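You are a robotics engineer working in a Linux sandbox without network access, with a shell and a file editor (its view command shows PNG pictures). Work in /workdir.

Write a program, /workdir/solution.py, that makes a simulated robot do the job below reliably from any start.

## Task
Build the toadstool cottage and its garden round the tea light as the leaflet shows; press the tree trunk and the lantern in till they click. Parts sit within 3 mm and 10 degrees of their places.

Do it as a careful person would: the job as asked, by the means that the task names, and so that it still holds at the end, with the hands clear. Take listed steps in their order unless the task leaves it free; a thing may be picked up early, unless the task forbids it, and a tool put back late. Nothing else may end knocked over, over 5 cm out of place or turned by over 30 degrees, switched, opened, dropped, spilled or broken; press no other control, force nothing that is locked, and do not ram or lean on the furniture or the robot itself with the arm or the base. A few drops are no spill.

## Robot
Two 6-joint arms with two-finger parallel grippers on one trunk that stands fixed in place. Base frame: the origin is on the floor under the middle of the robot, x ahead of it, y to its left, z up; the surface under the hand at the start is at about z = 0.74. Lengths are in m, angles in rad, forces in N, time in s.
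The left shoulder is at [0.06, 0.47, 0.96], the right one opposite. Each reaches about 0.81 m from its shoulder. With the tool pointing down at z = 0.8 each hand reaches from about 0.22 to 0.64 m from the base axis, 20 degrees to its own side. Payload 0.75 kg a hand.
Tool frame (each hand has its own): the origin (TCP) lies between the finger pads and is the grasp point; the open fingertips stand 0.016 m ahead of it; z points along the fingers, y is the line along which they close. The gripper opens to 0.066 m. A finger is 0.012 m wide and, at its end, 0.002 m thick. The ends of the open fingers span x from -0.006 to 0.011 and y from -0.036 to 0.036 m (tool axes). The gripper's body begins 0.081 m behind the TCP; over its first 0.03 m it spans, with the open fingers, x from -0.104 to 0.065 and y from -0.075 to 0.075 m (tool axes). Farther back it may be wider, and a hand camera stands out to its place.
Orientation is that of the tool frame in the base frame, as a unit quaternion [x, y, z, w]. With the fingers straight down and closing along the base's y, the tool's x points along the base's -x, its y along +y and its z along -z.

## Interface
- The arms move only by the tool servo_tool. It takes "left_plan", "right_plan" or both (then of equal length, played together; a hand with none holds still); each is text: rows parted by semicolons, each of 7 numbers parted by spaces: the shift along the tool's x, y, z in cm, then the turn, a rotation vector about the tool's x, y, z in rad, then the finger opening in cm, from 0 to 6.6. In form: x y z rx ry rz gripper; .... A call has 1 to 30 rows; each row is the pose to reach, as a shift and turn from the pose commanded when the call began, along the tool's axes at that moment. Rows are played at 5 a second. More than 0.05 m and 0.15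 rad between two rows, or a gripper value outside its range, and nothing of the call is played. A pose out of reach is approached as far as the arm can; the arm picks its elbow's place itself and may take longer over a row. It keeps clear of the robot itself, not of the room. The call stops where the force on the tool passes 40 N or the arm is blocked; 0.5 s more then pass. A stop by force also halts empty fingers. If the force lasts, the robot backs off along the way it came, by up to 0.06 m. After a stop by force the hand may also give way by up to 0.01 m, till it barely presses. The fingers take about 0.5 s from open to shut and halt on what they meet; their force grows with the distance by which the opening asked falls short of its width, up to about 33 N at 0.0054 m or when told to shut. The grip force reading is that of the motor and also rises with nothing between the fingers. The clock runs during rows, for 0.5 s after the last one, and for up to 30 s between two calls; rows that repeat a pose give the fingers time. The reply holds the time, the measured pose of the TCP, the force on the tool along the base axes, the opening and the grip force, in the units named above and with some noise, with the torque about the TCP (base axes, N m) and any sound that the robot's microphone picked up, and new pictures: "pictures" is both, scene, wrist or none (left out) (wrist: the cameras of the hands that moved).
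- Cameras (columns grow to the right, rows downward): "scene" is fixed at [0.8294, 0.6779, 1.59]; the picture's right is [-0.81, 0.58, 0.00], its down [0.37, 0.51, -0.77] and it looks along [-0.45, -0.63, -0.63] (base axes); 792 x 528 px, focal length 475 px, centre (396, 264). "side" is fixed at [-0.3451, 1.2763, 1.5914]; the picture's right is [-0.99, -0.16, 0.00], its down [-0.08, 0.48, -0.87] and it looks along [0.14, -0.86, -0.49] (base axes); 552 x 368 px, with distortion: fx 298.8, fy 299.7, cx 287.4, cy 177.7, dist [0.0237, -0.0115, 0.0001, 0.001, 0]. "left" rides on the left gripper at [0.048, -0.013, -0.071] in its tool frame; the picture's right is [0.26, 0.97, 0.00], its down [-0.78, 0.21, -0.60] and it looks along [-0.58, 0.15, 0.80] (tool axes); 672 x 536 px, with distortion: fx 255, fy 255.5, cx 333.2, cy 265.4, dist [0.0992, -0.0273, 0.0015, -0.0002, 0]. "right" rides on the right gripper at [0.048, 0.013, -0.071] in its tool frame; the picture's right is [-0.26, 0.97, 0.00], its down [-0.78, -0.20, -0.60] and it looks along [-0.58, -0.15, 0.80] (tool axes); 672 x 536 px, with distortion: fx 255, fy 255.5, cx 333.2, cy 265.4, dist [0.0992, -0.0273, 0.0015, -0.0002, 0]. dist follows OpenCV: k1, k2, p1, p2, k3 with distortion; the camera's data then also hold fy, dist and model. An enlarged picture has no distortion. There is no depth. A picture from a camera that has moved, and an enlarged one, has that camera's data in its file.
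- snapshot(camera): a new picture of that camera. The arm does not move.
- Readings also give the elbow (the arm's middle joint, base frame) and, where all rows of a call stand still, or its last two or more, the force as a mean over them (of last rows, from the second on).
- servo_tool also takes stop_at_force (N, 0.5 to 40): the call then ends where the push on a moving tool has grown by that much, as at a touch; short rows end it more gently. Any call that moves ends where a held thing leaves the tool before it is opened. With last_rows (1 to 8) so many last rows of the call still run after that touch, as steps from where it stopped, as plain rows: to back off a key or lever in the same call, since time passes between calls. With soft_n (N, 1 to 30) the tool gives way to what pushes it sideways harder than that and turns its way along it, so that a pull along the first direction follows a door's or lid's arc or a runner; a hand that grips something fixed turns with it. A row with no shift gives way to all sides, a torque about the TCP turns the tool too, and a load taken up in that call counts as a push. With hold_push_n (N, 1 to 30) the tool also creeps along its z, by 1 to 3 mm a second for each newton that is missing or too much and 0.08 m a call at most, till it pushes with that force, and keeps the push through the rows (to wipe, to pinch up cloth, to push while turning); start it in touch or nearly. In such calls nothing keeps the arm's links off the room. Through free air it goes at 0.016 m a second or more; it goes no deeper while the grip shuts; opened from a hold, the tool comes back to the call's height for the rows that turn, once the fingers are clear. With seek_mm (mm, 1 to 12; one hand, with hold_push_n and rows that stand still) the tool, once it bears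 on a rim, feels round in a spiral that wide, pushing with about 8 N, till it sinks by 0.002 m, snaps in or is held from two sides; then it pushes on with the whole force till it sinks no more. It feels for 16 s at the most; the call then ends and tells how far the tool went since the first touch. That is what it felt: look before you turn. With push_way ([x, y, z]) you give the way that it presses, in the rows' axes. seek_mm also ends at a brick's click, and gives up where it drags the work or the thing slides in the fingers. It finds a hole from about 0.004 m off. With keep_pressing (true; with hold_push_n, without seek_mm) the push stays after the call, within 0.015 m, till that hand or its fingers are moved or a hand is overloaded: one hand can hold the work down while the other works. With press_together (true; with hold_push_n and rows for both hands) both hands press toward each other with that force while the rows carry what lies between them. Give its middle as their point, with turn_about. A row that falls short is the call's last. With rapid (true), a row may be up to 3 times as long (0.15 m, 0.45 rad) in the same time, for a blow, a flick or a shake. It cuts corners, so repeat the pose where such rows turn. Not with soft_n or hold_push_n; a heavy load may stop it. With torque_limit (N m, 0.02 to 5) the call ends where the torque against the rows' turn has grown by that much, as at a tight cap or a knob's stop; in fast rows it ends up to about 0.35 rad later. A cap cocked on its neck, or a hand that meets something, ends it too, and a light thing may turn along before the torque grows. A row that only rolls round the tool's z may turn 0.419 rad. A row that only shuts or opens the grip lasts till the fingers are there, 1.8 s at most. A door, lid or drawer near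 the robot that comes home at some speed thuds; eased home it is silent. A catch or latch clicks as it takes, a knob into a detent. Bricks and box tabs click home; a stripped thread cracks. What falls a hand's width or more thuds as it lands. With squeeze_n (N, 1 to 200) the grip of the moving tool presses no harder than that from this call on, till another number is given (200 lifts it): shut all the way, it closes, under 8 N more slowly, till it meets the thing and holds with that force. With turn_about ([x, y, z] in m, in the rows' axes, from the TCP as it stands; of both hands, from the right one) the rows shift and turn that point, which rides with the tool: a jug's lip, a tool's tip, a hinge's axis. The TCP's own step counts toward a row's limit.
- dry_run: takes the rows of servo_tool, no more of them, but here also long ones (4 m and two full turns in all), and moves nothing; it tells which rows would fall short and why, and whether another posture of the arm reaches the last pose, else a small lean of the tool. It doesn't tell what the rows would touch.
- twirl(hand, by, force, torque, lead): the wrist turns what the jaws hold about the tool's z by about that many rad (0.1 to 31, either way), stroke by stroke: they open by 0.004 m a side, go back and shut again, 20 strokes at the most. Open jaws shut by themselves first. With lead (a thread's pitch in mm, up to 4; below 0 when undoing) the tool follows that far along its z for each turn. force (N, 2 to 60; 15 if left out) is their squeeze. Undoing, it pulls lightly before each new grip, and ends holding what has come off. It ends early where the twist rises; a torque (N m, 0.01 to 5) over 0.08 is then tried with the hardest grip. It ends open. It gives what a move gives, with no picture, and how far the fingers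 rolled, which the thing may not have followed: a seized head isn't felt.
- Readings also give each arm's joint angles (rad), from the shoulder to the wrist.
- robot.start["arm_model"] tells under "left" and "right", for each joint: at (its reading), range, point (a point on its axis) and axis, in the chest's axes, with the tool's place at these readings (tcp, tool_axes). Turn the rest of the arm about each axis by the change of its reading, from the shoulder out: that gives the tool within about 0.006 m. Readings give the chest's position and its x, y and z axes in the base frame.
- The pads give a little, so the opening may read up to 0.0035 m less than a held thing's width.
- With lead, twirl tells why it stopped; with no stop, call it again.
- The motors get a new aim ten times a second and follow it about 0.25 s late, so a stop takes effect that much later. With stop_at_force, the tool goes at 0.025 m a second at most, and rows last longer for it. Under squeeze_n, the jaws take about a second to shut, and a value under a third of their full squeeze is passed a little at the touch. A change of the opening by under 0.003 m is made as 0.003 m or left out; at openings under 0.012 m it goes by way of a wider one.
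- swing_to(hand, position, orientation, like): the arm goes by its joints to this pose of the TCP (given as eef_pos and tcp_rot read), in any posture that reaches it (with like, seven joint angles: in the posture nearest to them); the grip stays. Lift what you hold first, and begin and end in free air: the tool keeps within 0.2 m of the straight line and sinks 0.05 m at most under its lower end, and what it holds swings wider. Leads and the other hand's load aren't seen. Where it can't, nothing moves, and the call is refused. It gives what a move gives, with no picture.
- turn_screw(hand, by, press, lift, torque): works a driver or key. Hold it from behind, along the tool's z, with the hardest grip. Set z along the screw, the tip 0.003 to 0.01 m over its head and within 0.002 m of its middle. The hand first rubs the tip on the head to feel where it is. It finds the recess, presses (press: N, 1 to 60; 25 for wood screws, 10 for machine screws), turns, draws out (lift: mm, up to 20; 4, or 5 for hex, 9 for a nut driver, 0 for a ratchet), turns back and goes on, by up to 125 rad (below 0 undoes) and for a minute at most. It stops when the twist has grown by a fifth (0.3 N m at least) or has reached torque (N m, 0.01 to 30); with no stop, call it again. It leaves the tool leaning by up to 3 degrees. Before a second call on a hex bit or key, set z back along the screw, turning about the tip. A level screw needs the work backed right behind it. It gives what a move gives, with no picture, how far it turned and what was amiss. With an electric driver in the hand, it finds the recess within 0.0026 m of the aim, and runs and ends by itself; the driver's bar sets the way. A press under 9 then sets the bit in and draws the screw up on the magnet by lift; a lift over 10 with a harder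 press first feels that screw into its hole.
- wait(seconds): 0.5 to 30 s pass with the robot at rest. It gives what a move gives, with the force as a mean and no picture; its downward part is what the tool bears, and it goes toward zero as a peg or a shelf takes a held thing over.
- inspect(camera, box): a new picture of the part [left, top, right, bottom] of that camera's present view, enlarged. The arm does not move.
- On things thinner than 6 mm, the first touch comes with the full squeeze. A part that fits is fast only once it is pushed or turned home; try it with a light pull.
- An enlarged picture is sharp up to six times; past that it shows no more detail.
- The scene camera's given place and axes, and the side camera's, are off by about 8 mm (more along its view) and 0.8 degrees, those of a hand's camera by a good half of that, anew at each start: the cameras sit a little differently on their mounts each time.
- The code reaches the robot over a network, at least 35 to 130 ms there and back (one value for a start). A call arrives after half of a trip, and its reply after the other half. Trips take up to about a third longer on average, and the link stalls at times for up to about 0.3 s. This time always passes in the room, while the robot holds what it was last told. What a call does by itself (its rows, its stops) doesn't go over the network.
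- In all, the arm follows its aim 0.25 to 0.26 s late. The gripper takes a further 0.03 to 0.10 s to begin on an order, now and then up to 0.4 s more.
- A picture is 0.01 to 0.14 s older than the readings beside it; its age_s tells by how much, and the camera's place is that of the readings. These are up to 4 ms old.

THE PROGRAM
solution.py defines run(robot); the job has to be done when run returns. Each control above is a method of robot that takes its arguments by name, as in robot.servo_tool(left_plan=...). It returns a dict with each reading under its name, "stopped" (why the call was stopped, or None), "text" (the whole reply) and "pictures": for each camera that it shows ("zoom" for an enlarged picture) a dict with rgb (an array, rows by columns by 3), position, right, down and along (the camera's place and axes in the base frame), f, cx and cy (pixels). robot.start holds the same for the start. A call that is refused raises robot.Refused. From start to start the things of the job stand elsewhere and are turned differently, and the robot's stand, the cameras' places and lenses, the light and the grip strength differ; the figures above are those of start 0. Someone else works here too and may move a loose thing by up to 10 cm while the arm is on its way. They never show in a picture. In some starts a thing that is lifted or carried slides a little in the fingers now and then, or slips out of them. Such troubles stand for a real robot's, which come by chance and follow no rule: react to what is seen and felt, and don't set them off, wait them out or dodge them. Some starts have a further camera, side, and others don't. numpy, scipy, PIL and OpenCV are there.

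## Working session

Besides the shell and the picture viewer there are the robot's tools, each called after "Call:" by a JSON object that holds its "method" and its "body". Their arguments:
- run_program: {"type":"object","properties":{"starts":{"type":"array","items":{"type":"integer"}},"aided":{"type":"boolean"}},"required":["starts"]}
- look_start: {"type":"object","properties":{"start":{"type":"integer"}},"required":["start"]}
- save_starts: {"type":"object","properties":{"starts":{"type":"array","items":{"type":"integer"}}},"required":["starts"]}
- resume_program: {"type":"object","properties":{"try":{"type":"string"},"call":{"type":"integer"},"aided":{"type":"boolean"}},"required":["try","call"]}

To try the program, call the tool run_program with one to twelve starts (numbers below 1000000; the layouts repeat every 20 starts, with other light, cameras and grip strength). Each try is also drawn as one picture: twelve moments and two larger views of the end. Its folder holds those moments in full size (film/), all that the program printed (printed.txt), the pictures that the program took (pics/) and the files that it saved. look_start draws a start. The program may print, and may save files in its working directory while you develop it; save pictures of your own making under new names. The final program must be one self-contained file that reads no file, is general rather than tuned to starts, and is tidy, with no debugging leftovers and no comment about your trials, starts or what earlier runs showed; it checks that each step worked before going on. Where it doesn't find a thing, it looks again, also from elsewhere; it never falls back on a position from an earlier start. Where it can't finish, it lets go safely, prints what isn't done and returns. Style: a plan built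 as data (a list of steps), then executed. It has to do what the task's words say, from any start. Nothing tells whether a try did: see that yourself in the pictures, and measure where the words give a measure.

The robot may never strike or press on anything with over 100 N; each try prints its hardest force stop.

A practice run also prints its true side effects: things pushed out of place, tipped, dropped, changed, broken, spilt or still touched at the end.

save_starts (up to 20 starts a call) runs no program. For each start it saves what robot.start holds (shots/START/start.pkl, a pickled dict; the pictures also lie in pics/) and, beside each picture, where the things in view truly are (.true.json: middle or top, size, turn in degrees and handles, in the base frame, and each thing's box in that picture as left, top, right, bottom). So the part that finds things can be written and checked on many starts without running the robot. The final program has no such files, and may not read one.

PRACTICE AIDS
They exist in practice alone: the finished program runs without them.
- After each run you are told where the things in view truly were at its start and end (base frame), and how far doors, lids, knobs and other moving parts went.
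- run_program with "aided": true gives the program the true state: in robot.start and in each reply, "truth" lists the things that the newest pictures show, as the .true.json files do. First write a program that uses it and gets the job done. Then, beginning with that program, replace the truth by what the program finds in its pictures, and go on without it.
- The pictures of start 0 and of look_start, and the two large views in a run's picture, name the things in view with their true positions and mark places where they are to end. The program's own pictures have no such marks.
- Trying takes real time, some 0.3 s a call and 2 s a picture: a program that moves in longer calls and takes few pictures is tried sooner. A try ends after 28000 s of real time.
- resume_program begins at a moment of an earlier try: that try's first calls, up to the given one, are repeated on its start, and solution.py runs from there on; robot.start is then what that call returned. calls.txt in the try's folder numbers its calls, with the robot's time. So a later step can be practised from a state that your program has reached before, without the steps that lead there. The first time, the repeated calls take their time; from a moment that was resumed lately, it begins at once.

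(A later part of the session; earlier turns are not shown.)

```bash
cd /workdir && cat src/j_plan.py src/i_world.py
```

```text
# ---------------------------------------------------------------- what goes where

@dataclass
class Step:
    part: str
    host: str               # the thing that takes the part
    seats: list             # the part's possible poses in the host's frame
    depth: float            # how far it slides along its own axis to get there
    drop: float = 0.0       # how far above its seat it may be let go
    click: bool = False


def seat(x, y, z, yaw=0.0):
    return pose(rot_z(yaw), np.array([x, y, z]) * MM)


SPOT_SEATS = [pose(rot_z(k * 90 * DEG)) @ seat(26.5, 0, 25.6) @ pose(rot_y(SPOT_LEAN)) @ seat(0, 0, -11.75) for k in range(4)]
WINDOW_SEATS = [seat(0, y, 22, 90 * DEG) for y in (-24.55, 24.55)]
FENCE_SEATS = [seat(*place, LAWN_TOP - 9.3, yaw) for place, yaw in FENCE_PLACES]

PLAN = [
    Step("tea light", "base", [seat(*PLINTH, LAWN_TOP)], 6 * MM),
    Step("wall", "base", [seat(*PLINTH, LAWN_TOP)], 18 * MM, 2 * MM),
    Step("door", "wall", [seat(-24.55, 0, 6.4, 180 * DEG)], 43.6 * MM, 21 * MM),
    *[Step("window", "wall", WINDOW_SEATS, 28 * MM, 15 * MM)] * 2,
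    Step("roof", "wall", [seat(0, 0, 45)], 5 * MM),
    *[Step("spot", "roof", SPOT_SEATS, 11.75 * MM, 3 * MM)] * 4,
    Step("trunk", "base", [seat(*TREE_HOLE, LAWN_TOP - 11)], 11 * MM, click=True),
    Step("large tier", "trunk", [seat(0, 0, 30.9)], 42 * MM, 18 * MM),
    Step("medium tier", "trunk", [seat(0, 0, 46.6)], 26.2 * MM, 12 * MM),
    Step("small tier", "trunk", [seat(0, 0, 61.6)], 11.2 * MM, 3 * MM),
    *[Step("fence", "base", FENCE_SEATS, 9.3 * MM, 3 * MM)] * 2,
    Step("lantern", "base", [seat(*LANTERN_HOLE, LAWN_TOP - 11.15)], 11.15 * MM, click=True),
]


# ---------------------------------------------------------------- choosing grips

class Grasps:
    """Poses of the tool in a thing's frame, with the width between the fingers and a cost."""

    def __init__(self, shape, entries):
        self.shape = shape
        self.T, self.width, self.cost = (np.array(column) for column in zip(*entries))
        self.fitting = {}

    def fits(self, i):
        """Whether the shut fingers meet the thing with their tips first."""
        if i not in self.fitting:
            thing = Body(self.shape, np.eye(4))
            self.fitting[i] = min(body.gap(thing, MM) for body in hand(self.T[i], self.width[i])) > -0.8 * MM
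        return self.fitting[i]


@cache
def grasps_of(name):
    entries = []
    for point, axis, width, cost in KINDS[name].grips:
        for side in (1, -1) if KINDS[name].turns == 1 else (1,):
            y = side * np.array(axis, float)
            for angle in np.arange(0, 360, 7.5) * DEG:
                z = turn(y * angle) @ -UP
                R = np.c_[np.cross(y, z), y, z]
                entries.append((pose(R, np.array(point) * MM - R @ PAD), width * MM, cost))
    return Grasps(KINDS[name].shape, entries)


def strain(angles):
    """What a posture costs: little in the middle of the arm's reach, infinite where it won't do."""
    stretch, roll, pitch = angles[..., 2], np.abs(angles[..., 3]), angles[..., 4]
    fine = ((angles > LOWEST + 0.12) & (angles < HIGHEST - 0.12)).all(-1) & (stretch > 0.55) & (pitch > 0.25) & (roll < 2.1)
    cost = 3 * np.maximum(1.15 - stretch, 0) ** 2 + 8 * np.maximum(0.6 - pitch, 0) ** 2 + 0.15 * roll ** 2 + 0.03 * angles[..., 5] ** 2
    return np.where(fine, cost, np.inf)


def headroom(world, tools, opening):
    """The heights of the fingers and of the palm above the mat or the table, for an array of tool poses."""
    tips = FINGER.points + np.multiply.outer(opening, (0, 0.5, 0))[..., None, :]
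    heights = []
    for local in (np.concatenate([tips, tips * (1, -1, 1)], -2), PALM.points):
        points = local @ np.swapaxes(tools[:, :3, :3], 1, 2) + tools[:, None, :3, 3]
        heights.append((points[..., 2] - world.floor(points)).min(1))
    return heights


def room(bodies, obstacles, limit):
    return min([body.gap(other, limit) for body in bodies for other in obstacles], default=limit)


@dataclass
class Pose:
    """A pose at which a thing is taken or let go, so far above where it rests."""
    T: np.ndarray
    axis: np.ndarray        # along which it comes and goes
    run: float = 0.0        # how far along the axis the hand has to find its way
    drop: float = 0.0
    cost: float = 0.0


class Station:
    """What each grasp costs an arm for a thing at one of several poses; room round the hand is checked on demand."""

    def __init__(self, world, arm, thing, grasps, poses):
        self.world, self.arm, self.thing, self.grasps = world, arm, thing, grasps
        turns = [pose(rot_z(2 * np.pi * k / thing.kind.turns)) for k in range(thing.kind.turns)]
        self.poses = [replace(entry, T=entry.T @ T) for entry in poses for T in turns]
        self.tools = np.array([shifted(entry.T, entry.axis * entry.drop) for entry in self.poses])[:, None] @ grasps.T
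        self.costs, self.openings = np.full(self.tools.shape[:2], np.inf), {}
        s, i = np.nonzero((self.tools[..., 2, 2] < -0.3) & (np.abs(self.tools[..., 2, 1]) < 0.5))
        if len(s):
            tools = self.tools[s, i]
            tips, palm = headroom(world, tools, grasps.width[i] + 8 * MM)
            cost = strain(arm.calibration.angles(tools)) + 1.2 * (1 + tools[:, 2, 2]) ** 2 * 4 + 4 * tools[:, 2, 1] ** 2
            cost += np.clip(1 - tips / (3 * MM), 0, 1) ** 2 + np.clip(1 - palm / 0.025, 0, 1) ** 2
            cost += np.array([entry.cost for entry in self.poses])[s]
            self.costs[s, i] = np.where((tips > 0.5 * MM) & (palm > 6 * MM), cost, np.inf)

    def check(self, s, i):
        """Chooses how far the fingers open, and adds the cost of the room that this leaves."""
        entry, tool, width = self.poses[s], self.tools[s, i], self.grasps.width[i]
        self.openings[s, i], best = None, 0.0
        if self.grasps.fits(i):
            thing, obstacles = Body(self.thing.shape, entry.T), self.world.around(tool[:3, 3], 0.16, [self.thing])
            rises = np.arange(0, entry.run + 24 * MM, 7 * MM)
            for play in (11 * MM, 6.5 * MM):
                opening = min(max(width + play, 13 * MM), WIDE_OPEN)
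                least = min(1.0, (opening - width) / (9 * MM))
                for rise in rises:
                    *tips, palm = hand(shifted(tool, entry.axis * rise), opening)
                    shut = fingers(shifted(tool, entry.axis * rise), width) if rise < 8 * MM and entry.run else []
                    wanted = 4 * MM + min(rise / 5, 2.5 * MM)
                    least = min(least, room(tips + shut, obstacles, wanted) / wanted, room(tips, [thing], 3 * MM) / (3 * MM))
                    if least > max(best, 0.3) and rise in (rises[0], rises[-1]):
                        least = min(least, room([palm], [*obstacles, thing], 0.018) / 0.018)
                    if least <= max(best, 0.3):
                        break
                if least > max(best, 0.3):
                    self.openings[s, i], best = opening, least
                if best > 0.72:
                    break
        else:
            self.costs[:, i] = np.inf
        self.costs[s, i] += 5 * (1 - best) ** 2 if best else np.inf


@dataclass
class Hold:
    pose: Pose
    tool: np.ndarray
    width: float
    opening: float


@dataclass
class Leg:
    """One grasp that takes a thing through some stations."""
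    cost: float
    arm: Arm = None
    holds: list = ()


def cost_of(leg):
    return leg.cost


def best_leg(stations, limit=np.inf):
    grasps = stations[0].grasps
    for _ in range(1500):
        totals = grasps.cost + sum(station.costs.min(0) for station in stations)
        i = totals.argmin()
        if not totals[i] < limit:
            break
        chosen = [(station, station.costs[:, i].argmin()) for station in stations]
        unchecked = [(station, s) for station, s in chosen if (s, i) not in station.openings]
        if not unchecked:
            holds = [Hold(station.poses[s], station.tools[s, i], grasps.width[i], station.openings[s, i]) for station, s in chosen]
            return Leg(totals[i], stations[0].arm, holds)
        station, s = unchecked[-1]
        station.check(s, i)
    return Leg(np.inf)


def seat_poses(step, seats):
    drops = np.linspace(0, step.drop, int(np.ceil(step.drop / (3 * MM))) + 1)
    return [Pose(T, T[:3, 2], step.depth - drop, drop, drop / 0.012) for T in seats for drop in drops]


def free_places(world, thing):
    """A few places on the mat where there is room to put a thing down and take it anew."""
    xs, ys = (np.arange(low + 0.05, high - 0.05, 0.015) for low, high in world.mat.T)
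    places = np.array([(x, y, 0.005) for x in xs for y in ys])
    others = [other for other in world.things if other is not thing]
    free = np.min([other.shape.distance(apply(inverse(other.T), places)) for other in others], axis=0) - thing.shape.radius
    merit = np.minimum(free, 0.045) - 0.06 * np.abs(places[:, 0] - 0.38)
    return [places[(merit - 0.15 * np.abs(places[:, 1] - y)).argmax()] * (1, 1, 0) for y in (0.0, 0.14, -0.14)]


def layovers(world, thing):
    """Poses in which a thing may be put down on the mat."""
    poses, kind = [], thing.kind
    for place in free_places(world, thing):
        for rest in kind.layovers:
            for yaw in np.arange(0, 360 / kind.turns if rest == FOOT else 360, 30) * DEG:
                R = rot_z(yaw) @ shortest_turn(rest, -UP)
                T = pose(R, [*(place - R @ kind.shape.centre)[:2], -(kind.shape.points @ R[2]).min()])
                poses.append(Pose(T, UP, MM, MM, 1.5))
    return poses


def best_route(world, arms, thing, goals, limit=np.inf):
    """The legs that take a thing from where it lies to one of the goals, by way of a layover if that is easier."""
    grasps = grasps_of(thing.name)
    starts = [Station(world, arm, thing, grasps, [Pose(thing.T, UP)]) for arm in arms]
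    ends = [Station(world, arm, thing, grasps, goals) for arm in arms]
    route, cost = [], limit
    for pair in zip(starts, ends):
        leg = best_leg(pair, cost)
        route, cost = ([leg], leg.cost) if leg.cost < cost else (route, cost)
    firsts, lasts = ([best_leg([station], cost).cost for station in stations] for stations in (starts, ends))
    if cost < min(firsts) + min(lasts) + 4:
        return route, cost
    options = []
    for layover in layovers(world, thing):
        middles = [Station(world, arm, thing, grasps, [layover]) for arm in arms]
        pairs = list(zip(starts, middles)), list(zip(middles, ends))
        options.append((sum(min((grasps.cost + a.costs.min(0) + b.costs.min(0)).min() for a, b in side) for side in pairs), pairs))
    for bound, pairs in sorted(options, key=lambda option: option[0])[:12]:
        if bound < cost - 0.3:
            legs = [min((best_leg(pair, cost) for pair in side), key=cost_of) for side in pairs]
            route, cost = min((route, cost), (legs, sum(map(cost_of, legs))), key=lambda option: option[1])
    return route, cost


# ---------------------------------------------------------------- finding things

MAT_SIZE, MAT_THICKNESS = np.array([0.32, 0.68]), 9 * MM
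WORKSPACE = np.array([[0.2, -0.52], [0.76, 0.48]])
DOUBTFUL, CONFIRMED = 0.35, 0.5     # scores of a fit


class Thing(Body):
    def __init__(self, name, T):
        super().__init__(KINDS[name].shape, T)
        self.name, self.kind = name, KINDS[name]
        self.host = None        # the thing that it has been built into


class Volume:
    """For each cell of a box over the table, the share of the views that show each paint there."""
    STEP = 3 * MM
    PAINTS = sorted({kind.paint for kind in KINDS.values()} | {"mat"})

    def __init__(self, views, bounds, top=0.055):
        xs, ys = (np.arange(low, high, self.STEP) for low, high in np.transpose(bounds))
        self.axes = xs, ys, np.arange(-6 * MM, top, self.STEP)
        votes = np.zeros([len(axis) for axis in self.axes] + [len(self.PAINTS) + 1], np.float32)
        for view in views:
            likeness = self.likeness(view)
            for k, z in enumerate(self.axes[2]):
                pixels = view.level_map(xs, ys, z)
                away = (xs[:, None] - view.eye[0]) ** 2 + (ys - view.eye[1]) ** 2
                i, j = np.nonzero(view.shows(pixels) & (away < min(0.36, 3 * (view.eye[2] - z)) ** 2))
                u, v = (pixels[i, j] / 2 + 0.25).astype(int).T
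                votes[i, j, k] += likeness[v, u]
        self.shares = dict(zip(self.PAINTS, np.moveaxis(votes[..., :-1] / np.maximum(votes[..., -1:] + 0.5, 2.5), -1, 0)))

    def likeness(self, view):
        """Per pixel of the halved picture: how like each paint it is and, last, whether it is free of the fingers."""
        tone = tones(cv2.resize(view.rgb, None, fx=0.5, fy=0.5, interpolation=cv2.INTER_AREA) * np.float32(view.balance))
        apart = np.stack([unlikeness(tone, PAINTS[paint]) for paint in self.PAINTS + ["table"]], -1)
        like = np.clip(1 + (apart.min(-1, keepdims=True) - apart) / 2, 0, 1) / (1 + (apart / 3.5) ** 4)
        like[..., :-1] *= np.clip(0.3 + (apart[..., -1:] - apart[..., :-1]) / 1.5, 0, 1)
        like[..., -1] = 1
        for finger in view.screens:
            for piece in finger.shape.pieces:
                corners = cv2.convexHull(np.int32(view.project(apply(finger.T, piece.points * MM)) / 2))
                like[cv2.fillConvexPoly(np.zeros(like.shape[:2], np.uint8), corners, 1) > 0] = 0
        return like

    def point(self, cell):
        return np.array([axis[k] for axis, k in zip(self.axes, cell)])

    def peaks(self, paint, size):
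        """The places where a lump of this paint and size is likeliest, best first."""
        smooth = ndimage.gaussian_filter(self.shares[paint], size / 3.5 / self.STEP, mode="nearest", truncate=2.5)
        width = 2 * int(size.max() / self.STEP) + 5
        smooth -= ndimage.uniform_filter(smooth, (width, width, 1))
        cells = np.argwhere((smooth == ndimage.maximum_filter(smooth, 5)) & (smooth > 0.1))
        return [self.point(cell) for cell in cells[np.argsort(-smooth[tuple(cells.T)])]]

    def best_shift(self, paint, points, shifts):
        """Of these shifts, the one that puts the points most into the paint, and the share that they get."""
        share = self.shares[paint]
        cells = np.round((points + shifts[:, None] - self.point((0, 0, 0))) / self.STEP).astype(int)
        means = share[tuple(np.clip(cells, 0, np.array(share.shape) - 1).T)].mean(0) - 3 * shifts[:, 2] - 0.5 * norm(shifts)
        return shifts[means.argmax()], means.max()

    def erase(self, body, margin=4 * MM, rest=0.0):
        """Fades the paints in and round a body that accounts for them."""
        corners = apply(body.T, body.shape.points)
        window = tuple(slice(*np.searchsorted(axis, (low - margin, high + margin)))
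                       for axis, low, high in zip(self.axes, corners.min(0), corners.max(0)))
        points = np.stack(np.meshgrid(*(axis[part] for axis, part in zip(self.axes, window)), indexing="ij"), -1)
        near = np.array([body.shape.distance(layer.reshape(-1, 3)) < margin for layer in apply(inverse(body.T), points)], bool)
        for share in self.shares.values():
            share[window][near.reshape(points.shape[:3])] *= rest

    def mat(self):
        """The mat's least and greatest corner."""
        shares = ndimage.uniform_filter(self.shares["mat"][..., 2], np.round(MAT_SIZE / self.STEP).astype(int), mode="constant")
        middle = self.point(np.unravel_index(shares.argmax(), shares.shape))
        return np.array([middle - MAT_SIZE / 2, middle + MAT_SIZE / 2])

    def leaflets(self, beyond):
        """Wedges over the large white areas beyond this x, where a leaflet leans away on its stand."""
        white = ndimage.binary_opening((self.shares["white"][..., 0] > 0.4) & (self.axes[0] > beyond)[:, None], np.ones((3, 3)))
        areas, count = ndimage.label(ndimage.binary_dilation(white, iterations=2))
        wedges = []
        for cells in (np.argwhere(white & (areas == k + 1)) for k in range(count)):
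            if np.ptp(cells[:, 1]) * self.STEP > 0.08:
                foot = np.array([[*self.point(cell), -MAT_THICKNESS] for cell in cells[ConvexHull(cells).vertices]])
                corners = np.vstack([foot, *(foot + (0.18, y, z) for y in (-0.12, 0.12) for z in (0, 0.18))])
                wedges.append(Body(Shape([solid("white", corners / MM)]), np.eye(4)))
        return wedges


def best_views(views, point, count, others=()):
    """Those of the views that show the point from near by and from different sides."""
    probes = point + np.array([(0, 0, 0), (1, 0, 1), (-1, 0, 1), (0, 1, 1), (0, -1, 1)]) * 6 * MM

    def clear(view):
        return (view.shows(view.project(point), 10) and (point - view.eye) @ view.T[:3, 2] > 0.03
                and np.any([body.hides(view.eye, probes) for body in [*view.screens, *others]], axis=0).mean() < 0.5)
    left, chosen = [view for view in views if clear(view)], []
    while left and len(chosen) < count:
        left.sort(key=lambda view: norm(view.eye - point) * (1 + sum(
            np.exp(-angle_between(view.eye - point, other.eye - point) / 0.35) for other in chosen)))
        chosen.append(left.pop(0))
    return chosen


class World:
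    """The mat with the leaflets behind it, and the things that have been found."""

    def __init__(self, mat=WORKSPACE, leaflets=()):
        self.mat, self.leaflets, self.things = mat, list(leaflets), []
        corners = np.c_[mat, [-MAT_THICKNESS, 0]]
        self.slab = Body(Shape([block("mat", *((corners - corners.mean(0)) / MM))]), pose(p=corners.mean(0)))

    def named(self, name):
        return [thing for thing in self.things if thing.name == name]

    def move(self, thing, T):
        """Gives a thing a new pose, and takes along what has been built into it."""
        for other in self.things:
            if other.host is thing:
                self.move(other, T @ inverse(thing.T) @ other.T)
        thing.T = T

    def floor(self, points, margin=2 * MM):
        """The height of the mat or the table under each point."""
        over = ((points[..., :2] > self.mat[0] - margin) & (points[..., :2] < self.mat[1] + margin)).all(-1)
        return np.where(over, 0, -MAT_THICKNESS)

    def around(self, point, reach, but=()):
        return [body for body in self.things + self.leaflets
                if body not in but and norm(body.centre - point) < body.shape.radius + reach]

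    def screens(self, point, but=()):
        """What may hide a thing at this point."""
        return self.around(point, 0.12, but) + [self.slab] * bool(self.floor(point, -0.04) < 0)

    def guesses(self, kind, rest, place, volume):
        """Likely poses of a kind that rests in this way with its painted part near the place."""
        painted = kind.painted
        probes = np.random.default_rng(0).permutation(painted.wire)[:120]
        probes = np.clip(probes, painted.low + 2 * MM, painted.high - 2 * MM)
        steps = np.linspace(-1, 1, 11) * max(0.5 * min(painted.radius, 0.06), 6 * MM)
        rises = np.arange(0, max(place[2] + 12 * MM, 10 * MM), 3 * MM)
        shifts = np.array(np.meshgrid(steps, steps, rises)).reshape(3, -1).T
        found = []
        for yaw in np.arange(0, 360 / kind.turns if rest in (FOOT, HEAD) else 360, 15):
            R = rot_z(yaw * DEG) @ shortest_turn(rest, -UP)
            height = self.floor(place, -8 * MM) - (kind.shape.points @ R[2]).min()
            T = pose(R, [*(place - R @ painted.centre)[:2], height])
            shift, _ = volume.best_shift(kind.paint, apply(T, probes), shifts)
            shift, share = volume.best_shift(kind.paint, apply(T, probes), shift + shifts[::len(rises)] / 4)
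            found.append((share, shifted(T, shift)))
        return [T for _, T in sorted(found, key=lambda entry: -entry[0])[:24 if kind.turns == ROUND else 12]]

    def recognise(self, kind, place, volume, views):
        """The best fit of a kind whose painted part lies about at this place."""
        shape, others = kind.shape, self.screens(place)
        views, prior = best_views(views, place, 7, others), certainty(12 * DEG, 6 * MM)
        best, spacing = Fit(np.eye(4), prior, 0.0, 0), 5 + 3 * (shape.radius > 0.04)

        def refined(T):
            return fit_body(shape, T, views, prior, (4, 2.5, 1.5, 0.8), others, spacing=spacing)

        for rest in kind.rests if len(views) > 1 else ():
            rough = [fit_body(shape, T, views[:4], prior, (7, 4, 2), others, spacing=1.5 * spacing)
                     for T in self.guesses(kind, rest, place, volume)]
            best = max([best] + [refined(fit.T) for fit in sorted(rough, key=score)[-3:]], key=score)
            if best.score > 0.65:
                break
        if 0.6 * DOUBTFUL < best.score < 0.62:
            for step in np.random.default_rng(0).normal(size=(12, 6)) * np.repeat([0.12, 3 * MM + 0.03 * shape.radius], 3):
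                best = max(best, refined(nudged(best.T @ pose(p=shape.centre), step) @ pose(p=-shape.centre)), key=score)
        if best.score > DOUBTFUL:
            best = max([best] + [refined(best.T @ pose(rot_z(a * DEG))) for a in kind.mistakes], key=evidence)
        return best

    def find(self, name, count, volume, views):
        """Looks for so many more things of a kind, and takes those that it finds into the world."""
        kind, found = KINDS[name], {}
        size = kind.painted.high - kind.painted.low
        for place in volume.peaks(kind.paint, size)[:count + 3]:
            place[2] = max(place[2], self.floor(place) + 0.35 * size.min())
            if any(body.distance(place[None], 1) < 2 * MM for body in [*self.things, *found]):
                continue
            fit = self.recognise(kind, place, volume, views)
            thing = Thing(name, fit.T)
            rivals = [other for other in found if other.gap(thing, MM) < 0]
            sunk = any(body.distance(apply(fit.T, kind.painted.wire), 1) < -4 * MM for body in self.things)
            if fit.score > max([DOUBTFUL] + [found[other] for other in rivals]) and not sunk:
                found = {other: value for other, value in found.items() if other not in rivals} | {thing: fit.score}
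            if sum(value > CONFIRMED for value in found.values()) >= count:
                break
        things = sorted(found, key=found.get)[::-1][:count]
        self.things = self.things + things
        for thing in things:
            volume.erase(thing)
        return things

    def built_on(self, thing):
        """The thing and all that it carries."""
        return [thing] + [part for other in self.things if other.host is thing for part in self.built_on(other)]

    def confirm(self, thing, views):
        """Whether the views show a thing about where it should be; it is moved to where they show it."""
        others = self.screens(thing.centre, [thing])
        views = best_views(views, thing.centre, 7, [other for other in others if other not in self.built_on(thing)])
        fit = fit_body(thing.shape, thing.T, views, certainty(3 * DEG, 2 * MM), (4, 2.5, 1.5, 0.8), others)
        if fit.score > DOUBTFUL:
            self.move(thing, fit.T)
        return fit.score > DOUBTFUL

    def update(self, volume, views):
        """Keeps the things that the views show at their places, and looks for all the others."""
        for leaflet in self.leaflets:
            volume.erase(leaflet, 0)
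            volume.erase(leaflet, 0.04, 0.5)
        volume.erase(self.slab, -MM)
        for thing in [thing for thing in self.things if not thing.host and not self.confirm(thing, views)]:
            group, kept = self.built_on(thing), self.things
            self.things = [other for other in kept if other not in group]
            if len(group) > 1:
                found = self.find(thing.name, 1, volume, views)
                self.things = kept
                if not found:
                    raise Mishap(f"the {thing.name} has not been found again")
                self.move(thing, found[0].T)
        for thing in self.things:
            volume.erase(thing)
        for name, kind in KINDS.items():
            if len(self.named(name)) < kind.count:
                self.find(name, kind.count - len(self.named(name)), volume, views)
```

```bash
cd /workdir && cat src/c_view.py src/e_fit.py
```

```text
# ---------------------------------------------------------------- pictures
# The world frame lies in the top of the cutting mat, along the lines of its grid.

CELL = 10 * MM


def given_pose(picture):
    axes = np.array([picture["right"], picture["down"], picture["along"]]).T
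    return pose(Rotation.from_matrix(axes).as_matrix(), picture["position"])


class View:
    """A picture and the pose T of its camera."""

    def __init__(self, picture, T):
        self.rgb, self.T, self.given = picture["rgb"], T, given_pose(picture)
        self.size = np.array(self.rgb.shape[1::-1])
        self.lens = picture.get("dist")
        self.focal = np.array([picture["f"], picture.get("fy", picture["f"])])
        self.middle = np.array([picture["cx"], picture["cy"]]) - ((0.4, 0.0) if self.lens is None else 0.4)
        self.balance = np.ones(3)       # gains that bring the mat to its usual colour
        self.screens = []               # bodies that hide things in this picture alone: the robot's fingers
        self.tints = ()                 # of the light that may fall on what the picture is taken for
        self.blurs = {}

    def blurred(self, step):
        """The picture, smooth enough to be sampled every so many pixels."""
        level = int(np.clip(np.round(np.log2(step / 0.7)), 0, 3))
        if level not in self.blurs:
            self.blurs[level] = cv2.GaussianBlur(self.rgb.astype(np.float32), (0, 0), (0.6, 0.9, 1.6, 3.0)[level])
        return self.blurs[level]

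    @property
    def eye(self):
        return self.T[:3, 3]

    def pixels(self, seen):
        """Where points in the camera's frame show."""
        depth = np.maximum(seen[..., 2], 1e-4)
        x, y = seen[..., 0] / depth, seen[..., 1] / depth
        if self.lens is not None:
            k1, k2, p1, p2, k3 = self.lens
            r2 = np.minimum(x * x + y * y, 3.2)
            k = 1 + r2 * (k1 + r2 * (k2 + r2 * k3))
            x, y = x * k + 2 * p1 * x * y + p2 * (r2 + 2 * x * x), y * k + p1 * (r2 + 2 * y * y) + 2 * p2 * x * y
        return np.clip(np.stack([x, y], -1) * self.focal + self.middle, -9999, 9999)

    def project(self, points):
        return self.pixels((points - self.eye) @ self.T[:3, :3])

    def shows(self, pixels, margin=2):
        return ((pixels >= margin) & (pixels <= self.size - 1 - margin)).all(-1)

    def rays(self, pixels):
        flat = (np.reshape(pixels, (-1, 2)) - self.middle) / self.focal
        if self.lens is not None:
            flat = cv2.undistortPointsIter(flat[:, None], np.eye(3), np.array(self.lens), None, None, (3, 30, 1e-7))[:, 0]
        return unit(np.c_[flat, np.ones(len(flat))] @ self.T[:3, :3].T)

    def on_level(self, pixels, z):
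        rays = self.rays(pixels)
        return self.eye + rays * ((z - self.eye[2]) / np.minimum(rays[:, 2], -1e-3))[:, None]

    def level_map(self, xs, ys, z):
        """The pixel of each point of a level raster; rows follow xs and columns ys."""
        R = self.T[:3, :3].astype(np.float32)
        seen = (np.float32(xs - self.eye[0])[:, None, None] * R[0] + np.float32(ys - self.eye[1])[:, None] * R[1]
                + np.float32(z - self.eye[2]) * R[2])
        return self.pixels(seen).astype(np.float32)


def sample(image, pixels, method=cv2.INTER_LINEAR):
    return cv2.remap(image, np.asarray(pixels, np.float32), None, method, borderMode=cv2.BORDER_REPLICATE)


# ---------------------------------------------------------------- where a camera is, from the grid of the mat

def grid_marks(view):
    """Points on the grid's lines as the view's present pose lays them out.

    Columns: x, y, the axis across the line, pixels per millimetre across it, the mat's colour beside it.
    """
    xs, ys = (view.eye[k] + np.arange(-0.45, 0.45, CELL) for k in (0, 1))
    coarse = view.level_map(xs, ys, 0)
    scale = np.maximum(norm(np.gradient(coarse, axis=0)), norm(np.gradient(coarse, axis=1))) / 10
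    sharp = view.shows(coarse) & (scale > 0.6)
    sharp &= sample(view.rgb, coarse, cv2.INTER_NEAREST).sum(2) > 150
    if sharp.sum() < 4:
        return np.zeros((0, 7))
    step, i, j = 0.4 * MM, *np.nonzero(sharp)
    lines = [np.arange(v[k.min()] - CELL, v[k.max()] + CELL, step) for v, k in ((xs, i), (ys, j))]
    image, shrink = view.rgb.astype(np.float32), np.median(scale[sharp]) * 0.4
    if shrink > 1.5:
        image = cv2.GaussianBlur(image, (0, 0), 0.35 * shrink)
    found = []
    for axis in (0, 1):
        across, along = lines[axis], lines[1 - axis][::2]
        pixels = view.level_map(across, along, 0) if axis == 0 else view.level_map(along, across, 0).swapaxes(0, 1)
        colour = cv2.GaussianBlur(sample(image, pixels, cv2.INTER_CUBIC), (0, 0), sigmaX=1.1, sigmaY=1.0)[:, ::3]
        pixels, along = pixels[:, ::3], along[::3]
        light = np.log(colour.sum(2).clip(30))
        middle, before, after, beside = light[6:-6], light[:-12], light[12:], (colour[:-12] + colour[12:]) / 2
        ridge, bend = middle - np.maximum(before, after), 2 * middle - light[4:-8] - light[8:-4]
        red, green, blue = np.moveaxis(beside, 2, 0)
        good = (ridge > 0.025) & (np.abs(before - after) < 0.8 * ridge) & view.shows(pixels[6:-6], 5)
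        good &= (blue > 0.97 * red) & (blue > 0.95 * green) & (blue < 1.6 * red) & (red + green + blue > 150)
        i, j = np.nonzero(good[1:-1] & (bend[1:-1] > bend[:-2]) & (bend[1:-1] >= bend[2:]))
        a, b, c = bend[i, j], bend[i + 1, j], bend[i + 2, j]
        place = np.c_[across[i + 7] + step * 0.5 * (a - c) / (a - 2 * b + c - 1e-9), along[j]]
        tangent = unit(pixels[i + 7, np.minimum(j + 1, len(along) - 1)] - pixels[i + 7, np.maximum(j - 1, 0)])
        normal = pixels[i + 8, j] - pixels[i + 7, j]
        sharpness = np.abs(tangent[:, 0] * normal[:, 1] - tangent[:, 1] * normal[:, 0]) * MM / step
        marks = np.c_[place[:, ::1 - 2 * axis], np.full(len(i), axis), sharpness, beside[i + 1, j]]
        found.append(marks[sharpness > 0.55])
    marks = np.vstack(found)
    return marks[np.random.default_rng(0).permutation(len(marks))[:4000]]


def fit_grid(view, doubt):
    """The camera's pose from the grid, up to whole cells: (pose, information, the mat's colour), or None.

    The fit starts in the clearest patch and takes in marks as soon as it can tell which line they lie on.
    doubt gives the standard deviations of the view's present turn and height.
    """
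    marks = grid_marks(view)
    axis, rows = marks[:, 2].astype(int), np.arange(len(marks))
    if min((axis == 0).sum(), (axis == 1).sum()) < 25:
        return None
    sights = np.c_[marks[:, :2], np.zeros(len(marks))] - view.eye
    noise = np.hypot(0.06 * MM, 0.2 * MM / marks[:, 3])
    patch = np.unique(np.floor(marks[:, :2] / 0.03), axis=0, return_inverse=True)[1].ravel()
    phase = np.zeros((patch.max() + 1, 2), complex)
    np.add.at(phase, (patch, axis), np.exp(2j * np.pi * marks[rows, axis] / CELL) * np.minimum(marks[:, 3], 1.5))
    prior, best = certainty(doubt[0], np.array([0.02, 0.02, doubt[1]])), None
    for seed in np.argsort(-np.abs(phase).min(1))[:4]:
        T = first = pose(p=view.eye - np.r_[np.angle(phase[seed]) / (2 * np.pi) * CELL, 0])
        spread = np.where(patch == seed, 0, 1.0)
        for round_ in range(14):
            rays = sights @ T[:3, :3].T
            reach = rays * (-T[2, 3] / rays[:, 2])[:, None]
            miss = (T[axis, 3] + reach[rows, axis] + CELL / 2) % CELL - CELL / 2
            slope = np.eye(3)[axis] - np.outer(rays[rows, axis] / rays[:, 2], UP)
            J = np.c_[np.cross(reach, slope), slope]
            if round_:
                spread = np.sum(J @ covariance * J, 1)
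            loose = noise ** 2 + 4 * spread + (round_ < 4) * (1.2 * MM * 0.55 ** round_) ** 2
            weight = 0.2 * (spread < (0.6 * MM) ** 2) / noise ** 2 / (1 + miss ** 2 / (4 * loose)) ** 2
            information = J.T @ (J * weight[:, None])
            covariance = np.linalg.inv(information + prior)
            step = -covariance @ (J.T @ (weight * miss) + prior @ difference(T, first))
            T = nudged(T, step)
            if round_ > 4 and np.abs(step[3:]).max() < 0.003 * MM:
                break
        fits = np.abs(miss) < 2.5 * noise + 0.1 * MM
        share = min(fits[axis == 0].mean(), fits[axis == 1].mean())
        if best is None or share > best[0]:
            best = share, T, information, np.median(marks[fits, 4:], axis=0) if fits.any() else None
        if share > 0.7:
            break
    share, T, information, colour = best
    cells = np.r_[np.round((view.eye - T[:3, 3])[:2] / CELL), 0]
    return (pose(T[:3, :3] @ view.T[:3, :3], T[:3, 3] + cells * CELL), information, colour) if share > 0.55 else None

# ---------------------------------------------------------------- colours

MAT_COLOUR = np.array([138.0, 145.0, 155.0])
# least and most log brightness, log(red / green), log(green / blue), spread of these two
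PAINTS = {
    "mat": (4.3, 5.5, -0.04, -0.055, 0.022), "table": (4.8, 5.55, 0.039, 0.141, 0.016),
    "white": (4.5, 5.8, 0.0, 0.0, 0.02), "stone": (4.5, 5.5, 0.02, 0.05, 0.02), "cream": (4.0, 5.8, 0.074, 0.115, 0.03),
    "dark": (0.0, 4.25, 0.0, 0.0, 0.06), "hole": (0.0, 4.1, 0.0, 0.15, 0.5), "iron": (0.0, 4.5, -0.005, -0.06, 0.06),
    "lawn": (4.3, 5.4, -0.284, 0.42, 0.05), "dark green": (3.7, 5.0, -0.525, 0.298, 0.06),
    "green": (3.7, 5.1, -0.505, 0.365, 0.06), "light green": (3.7, 5.1, -0.45, 0.418, 0.06),
    "blue": (3.4, 5.5, -0.295, -0.235, 0.06), "red": (3.9, 5.1, 0.845, 0.055, 0.12),
    "flame": (4.3, 5.3, 0.27, 0.63, 0.09), "yellow": (4.2, 5.45, 0.12, 0.63, 0.09),
    "brown": (3.3, 4.95, 0.3, 0.2, 0.06), "wood": (3.9, 5.4, 0.16, 0.26, 0.06), "rack": (4.2, 5.4, 0.215, 0.27, 0.05),
}
TINTS = [(-0.12, 0.19), (0.25, 0.02)]       # the most that the lawn and the roof throw on things near them


def tones(colours):
    logs = np.log(np.maximum(colours, 0) + np.float32(12))
    return logs.mean(-1), logs[..., 0] - logs[..., 1], logs[..., 1] - logs[..., 2]


def unlikeness(tone, paint, tints=()):
    """How far these tones lie from the paint, in standard deviations, when light with these tints may fall on it."""
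    light, warm, green = tone
    least, most, warm0, green0, spread = paint
    warm, green = warm - warm0, green - green0
    apart = plain = warm ** 2 + green ** 2
    for a, b in tints:
        along, full = warm * a + green * b, a * a + b * b
        share = np.clip(along / full, 0, 1)
        apart = np.minimum(apart, plain - 0.94 * share * (2 * along - share * full))
    outside = np.maximum(np.maximum(least - light, light - most), 0) / 0.08
    return np.sqrt(apart / (spread ** 2 + (1.6 * np.exp(-light)) ** 2) + outside ** 2)


# ---------------------------------------------------------------- fitting shapes to pictures

@dataclass
class Edges:
    """The outline points of a body that a view can show, and the edges found near them."""
    points: np.ndarray
    outward: np.ndarray
    offset: np.ndarray      # of the edge from the point, along outward
    quality: np.ndarray     # from 0 to 1
    pixel: np.ndarray       # the size of a pixel there
    owner: np.ndarray

    @property
    def support(self):
        return self.quality / (1 + (self.offset / np.hypot(0.35 * MM, 0.7 * self.pixel)) ** 4)


def visible_outline(view, body, others, spacing):
    """The points of the body's outline that the view shows, their outward normals and their pieces, or None."""
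    seen = inverse(view.T) @ body.T
    if apply(seen, body.shape.centre)[2] < 0.02:
        return None
    points, outward, owner = body.shape.outline(seen, spacing / view.focal[0])
    points, outward = apply(body.T, points), outward @ body.T[:3, :3].T
    clear = view.shows(view.project(points), 6) & ((points - view.eye) @ view.T[:3, 2] > 0.02)
    for other in [*others, *view.screens]:
        if other is not body and clear.any():
            clear[clear] = ~other.hides(view.eye, points[clear])
    return (points[clear], outward[clear], owner[clear]) if clear.sum() >= 4 else None


def find_edges(view, body, reach, others=(), spacing=5):
    outline = visible_outline(view, body, others, spacing)
    if outline is None:
        return None
    points, outward, owner = outline
    pixels = view.project(points)
    along = unit(view.project(points + np.cross(outward, unit(points - view.eye)) * MM) - pixels)
    across = np.c_[along[:, 1], -along[:, 0]]
    gain = np.sum(across * (view.project(points + outward * MM) - pixels), 1) / MM
    across, gain = across * np.sign(gain)[:, None], np.maximum(np.abs(gain), 1)
    span = max(reach * np.median(gain), 2.5)
    step = max(span / 12, 0.7)
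    places = np.arange(-int(span / step) - 6, int(span / step) + 7) * step
    lines = pixels[:, None] + across[:, None] * places[:, None]
    image = view.blurred(step)
    profile = sum(sample(image, lines + along[:, None] * k * max(step, 1.5)) for k in (-1, 0, 1)) / 3 * view.balance
    tone = tones(profile)
    colours = body.shape.colours[owner]
    apart = unlikeness(tone, np.array([PAINTS[c] for c in colours]).T[..., None], view.tints)
    count = len(places) - 10
    inner = sum(apart[:, k:k + count] for k in (1, 2, 3)) / 3
    outer = sum(apart[:, k:k + count] for k in (7, 8, 9)) / 3
    change = (profile[:, 6:-4] - profile[:, 4:-6])
    change = norm(change - 0.5 * change.mean(2, keepdims=True))
    contrast = change / (np.exp(tone[0][:, 5:-5]) + 40)
    peak = (change[:, 1:-1] > change[:, :-2]) & (change[:, 1:-1] >= change[:, 2:])
    painted = (0.5 + 0.5 * np.clip((outer - inner) / (1.0 + 0.5 * inner), -0.9, 1)) / (1 + (inner / 5) ** 4)
    quality = (painted * contrast ** 2 / (contrast ** 2 + 0.015 ** 2))[:, 1:-1] * peak
    rank = quality * (contrast[:, 1:-1] + 0.02) ** 0.3 / (1 + (places[6:-6] / span) ** 2)
    i, k = np.arange(len(points)), rank.argmax(1)
    a, b, c = change[i, k], change[i, k + 1], change[i, k + 2]
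    offset = places[k + 6] + step * np.clip(0.5 * (a - c) / np.minimum(a - 2 * b + c, -1e-6), -1, 1)
    middle = len(places) // 2
    in_view = np.isin(colours, ("dark", "iron", "hole")) | (unlikeness([t[:, middle - 3] for t in tone], PAINTS["dark"]) > 1.7) | (quality[i, k] > 0.3)
    return Edges(*(v[in_view] for v in (points, outward, offset / gain, quality[i, k], 1 / gain, owner)))


def edge_equations(edges, origin, reach):
    """Information and gradient for a step of the body about the origin."""
    noise = np.hypot(0.1 * MM, 0.35 * edges.pixel)
    weight = 0.2 * edges.quality / noise ** 2 / (1 + edges.offset ** 2 / (4 * noise ** 2 + (0.4 * reach) ** 2)) ** 2
    J = np.c_[np.cross(edges.points - origin, edges.outward), edges.outward]
    return J.T @ (J * weight[:, None]), J.T @ (weight * edges.offset)


@dataclass
class Fit:
    T: np.ndarray
    information: np.ndarray
    score: float            # the share of the outline that the pictures confirm
    count: int              # the number of outline points in view


def score(fit):
    return fit.score


def evidence(fit):
    return (fit.score - 0.3) * fit.count


def fit_body(shape, T, views, prior, reaches=(4, 2, 1, 0.6), others=(), expected=None, spacing=5):
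    """Moves the shape from T till its outlines match the views; prior holds it to the expected pose."""
    expected = T if expected is None else expected
    information, found = prior, []
    for reach in np.multiply(reaches, MM):
        body = Body(shape, T)
        found = [e for e in (find_edges(view, body, reach, others, spacing) for view in views) if e is not None]
        for shrink in (1.5, 1, 0.6):
            information, gradient = prior.copy(), prior @ difference(expected, T)
            for edges in found:
                more, pull = edge_equations(edges, T[:3, 3], reach * shrink)
                information, gradient = information + more, gradient + pull
            step = np.linalg.solve(information, gradient)
            for edges in found:
                edges.offset = edges.offset - np.sum((np.cross(step[:3], edges.points - T[:3, 3]) + step[3:]) * edges.outward, 1)
            T = nudged(T, step)
    count = sum(len(edges.points) for edges in found)
    return Fit(T, information, sum(edges.support.sum() for edges in found) / (count + 3), count)
```

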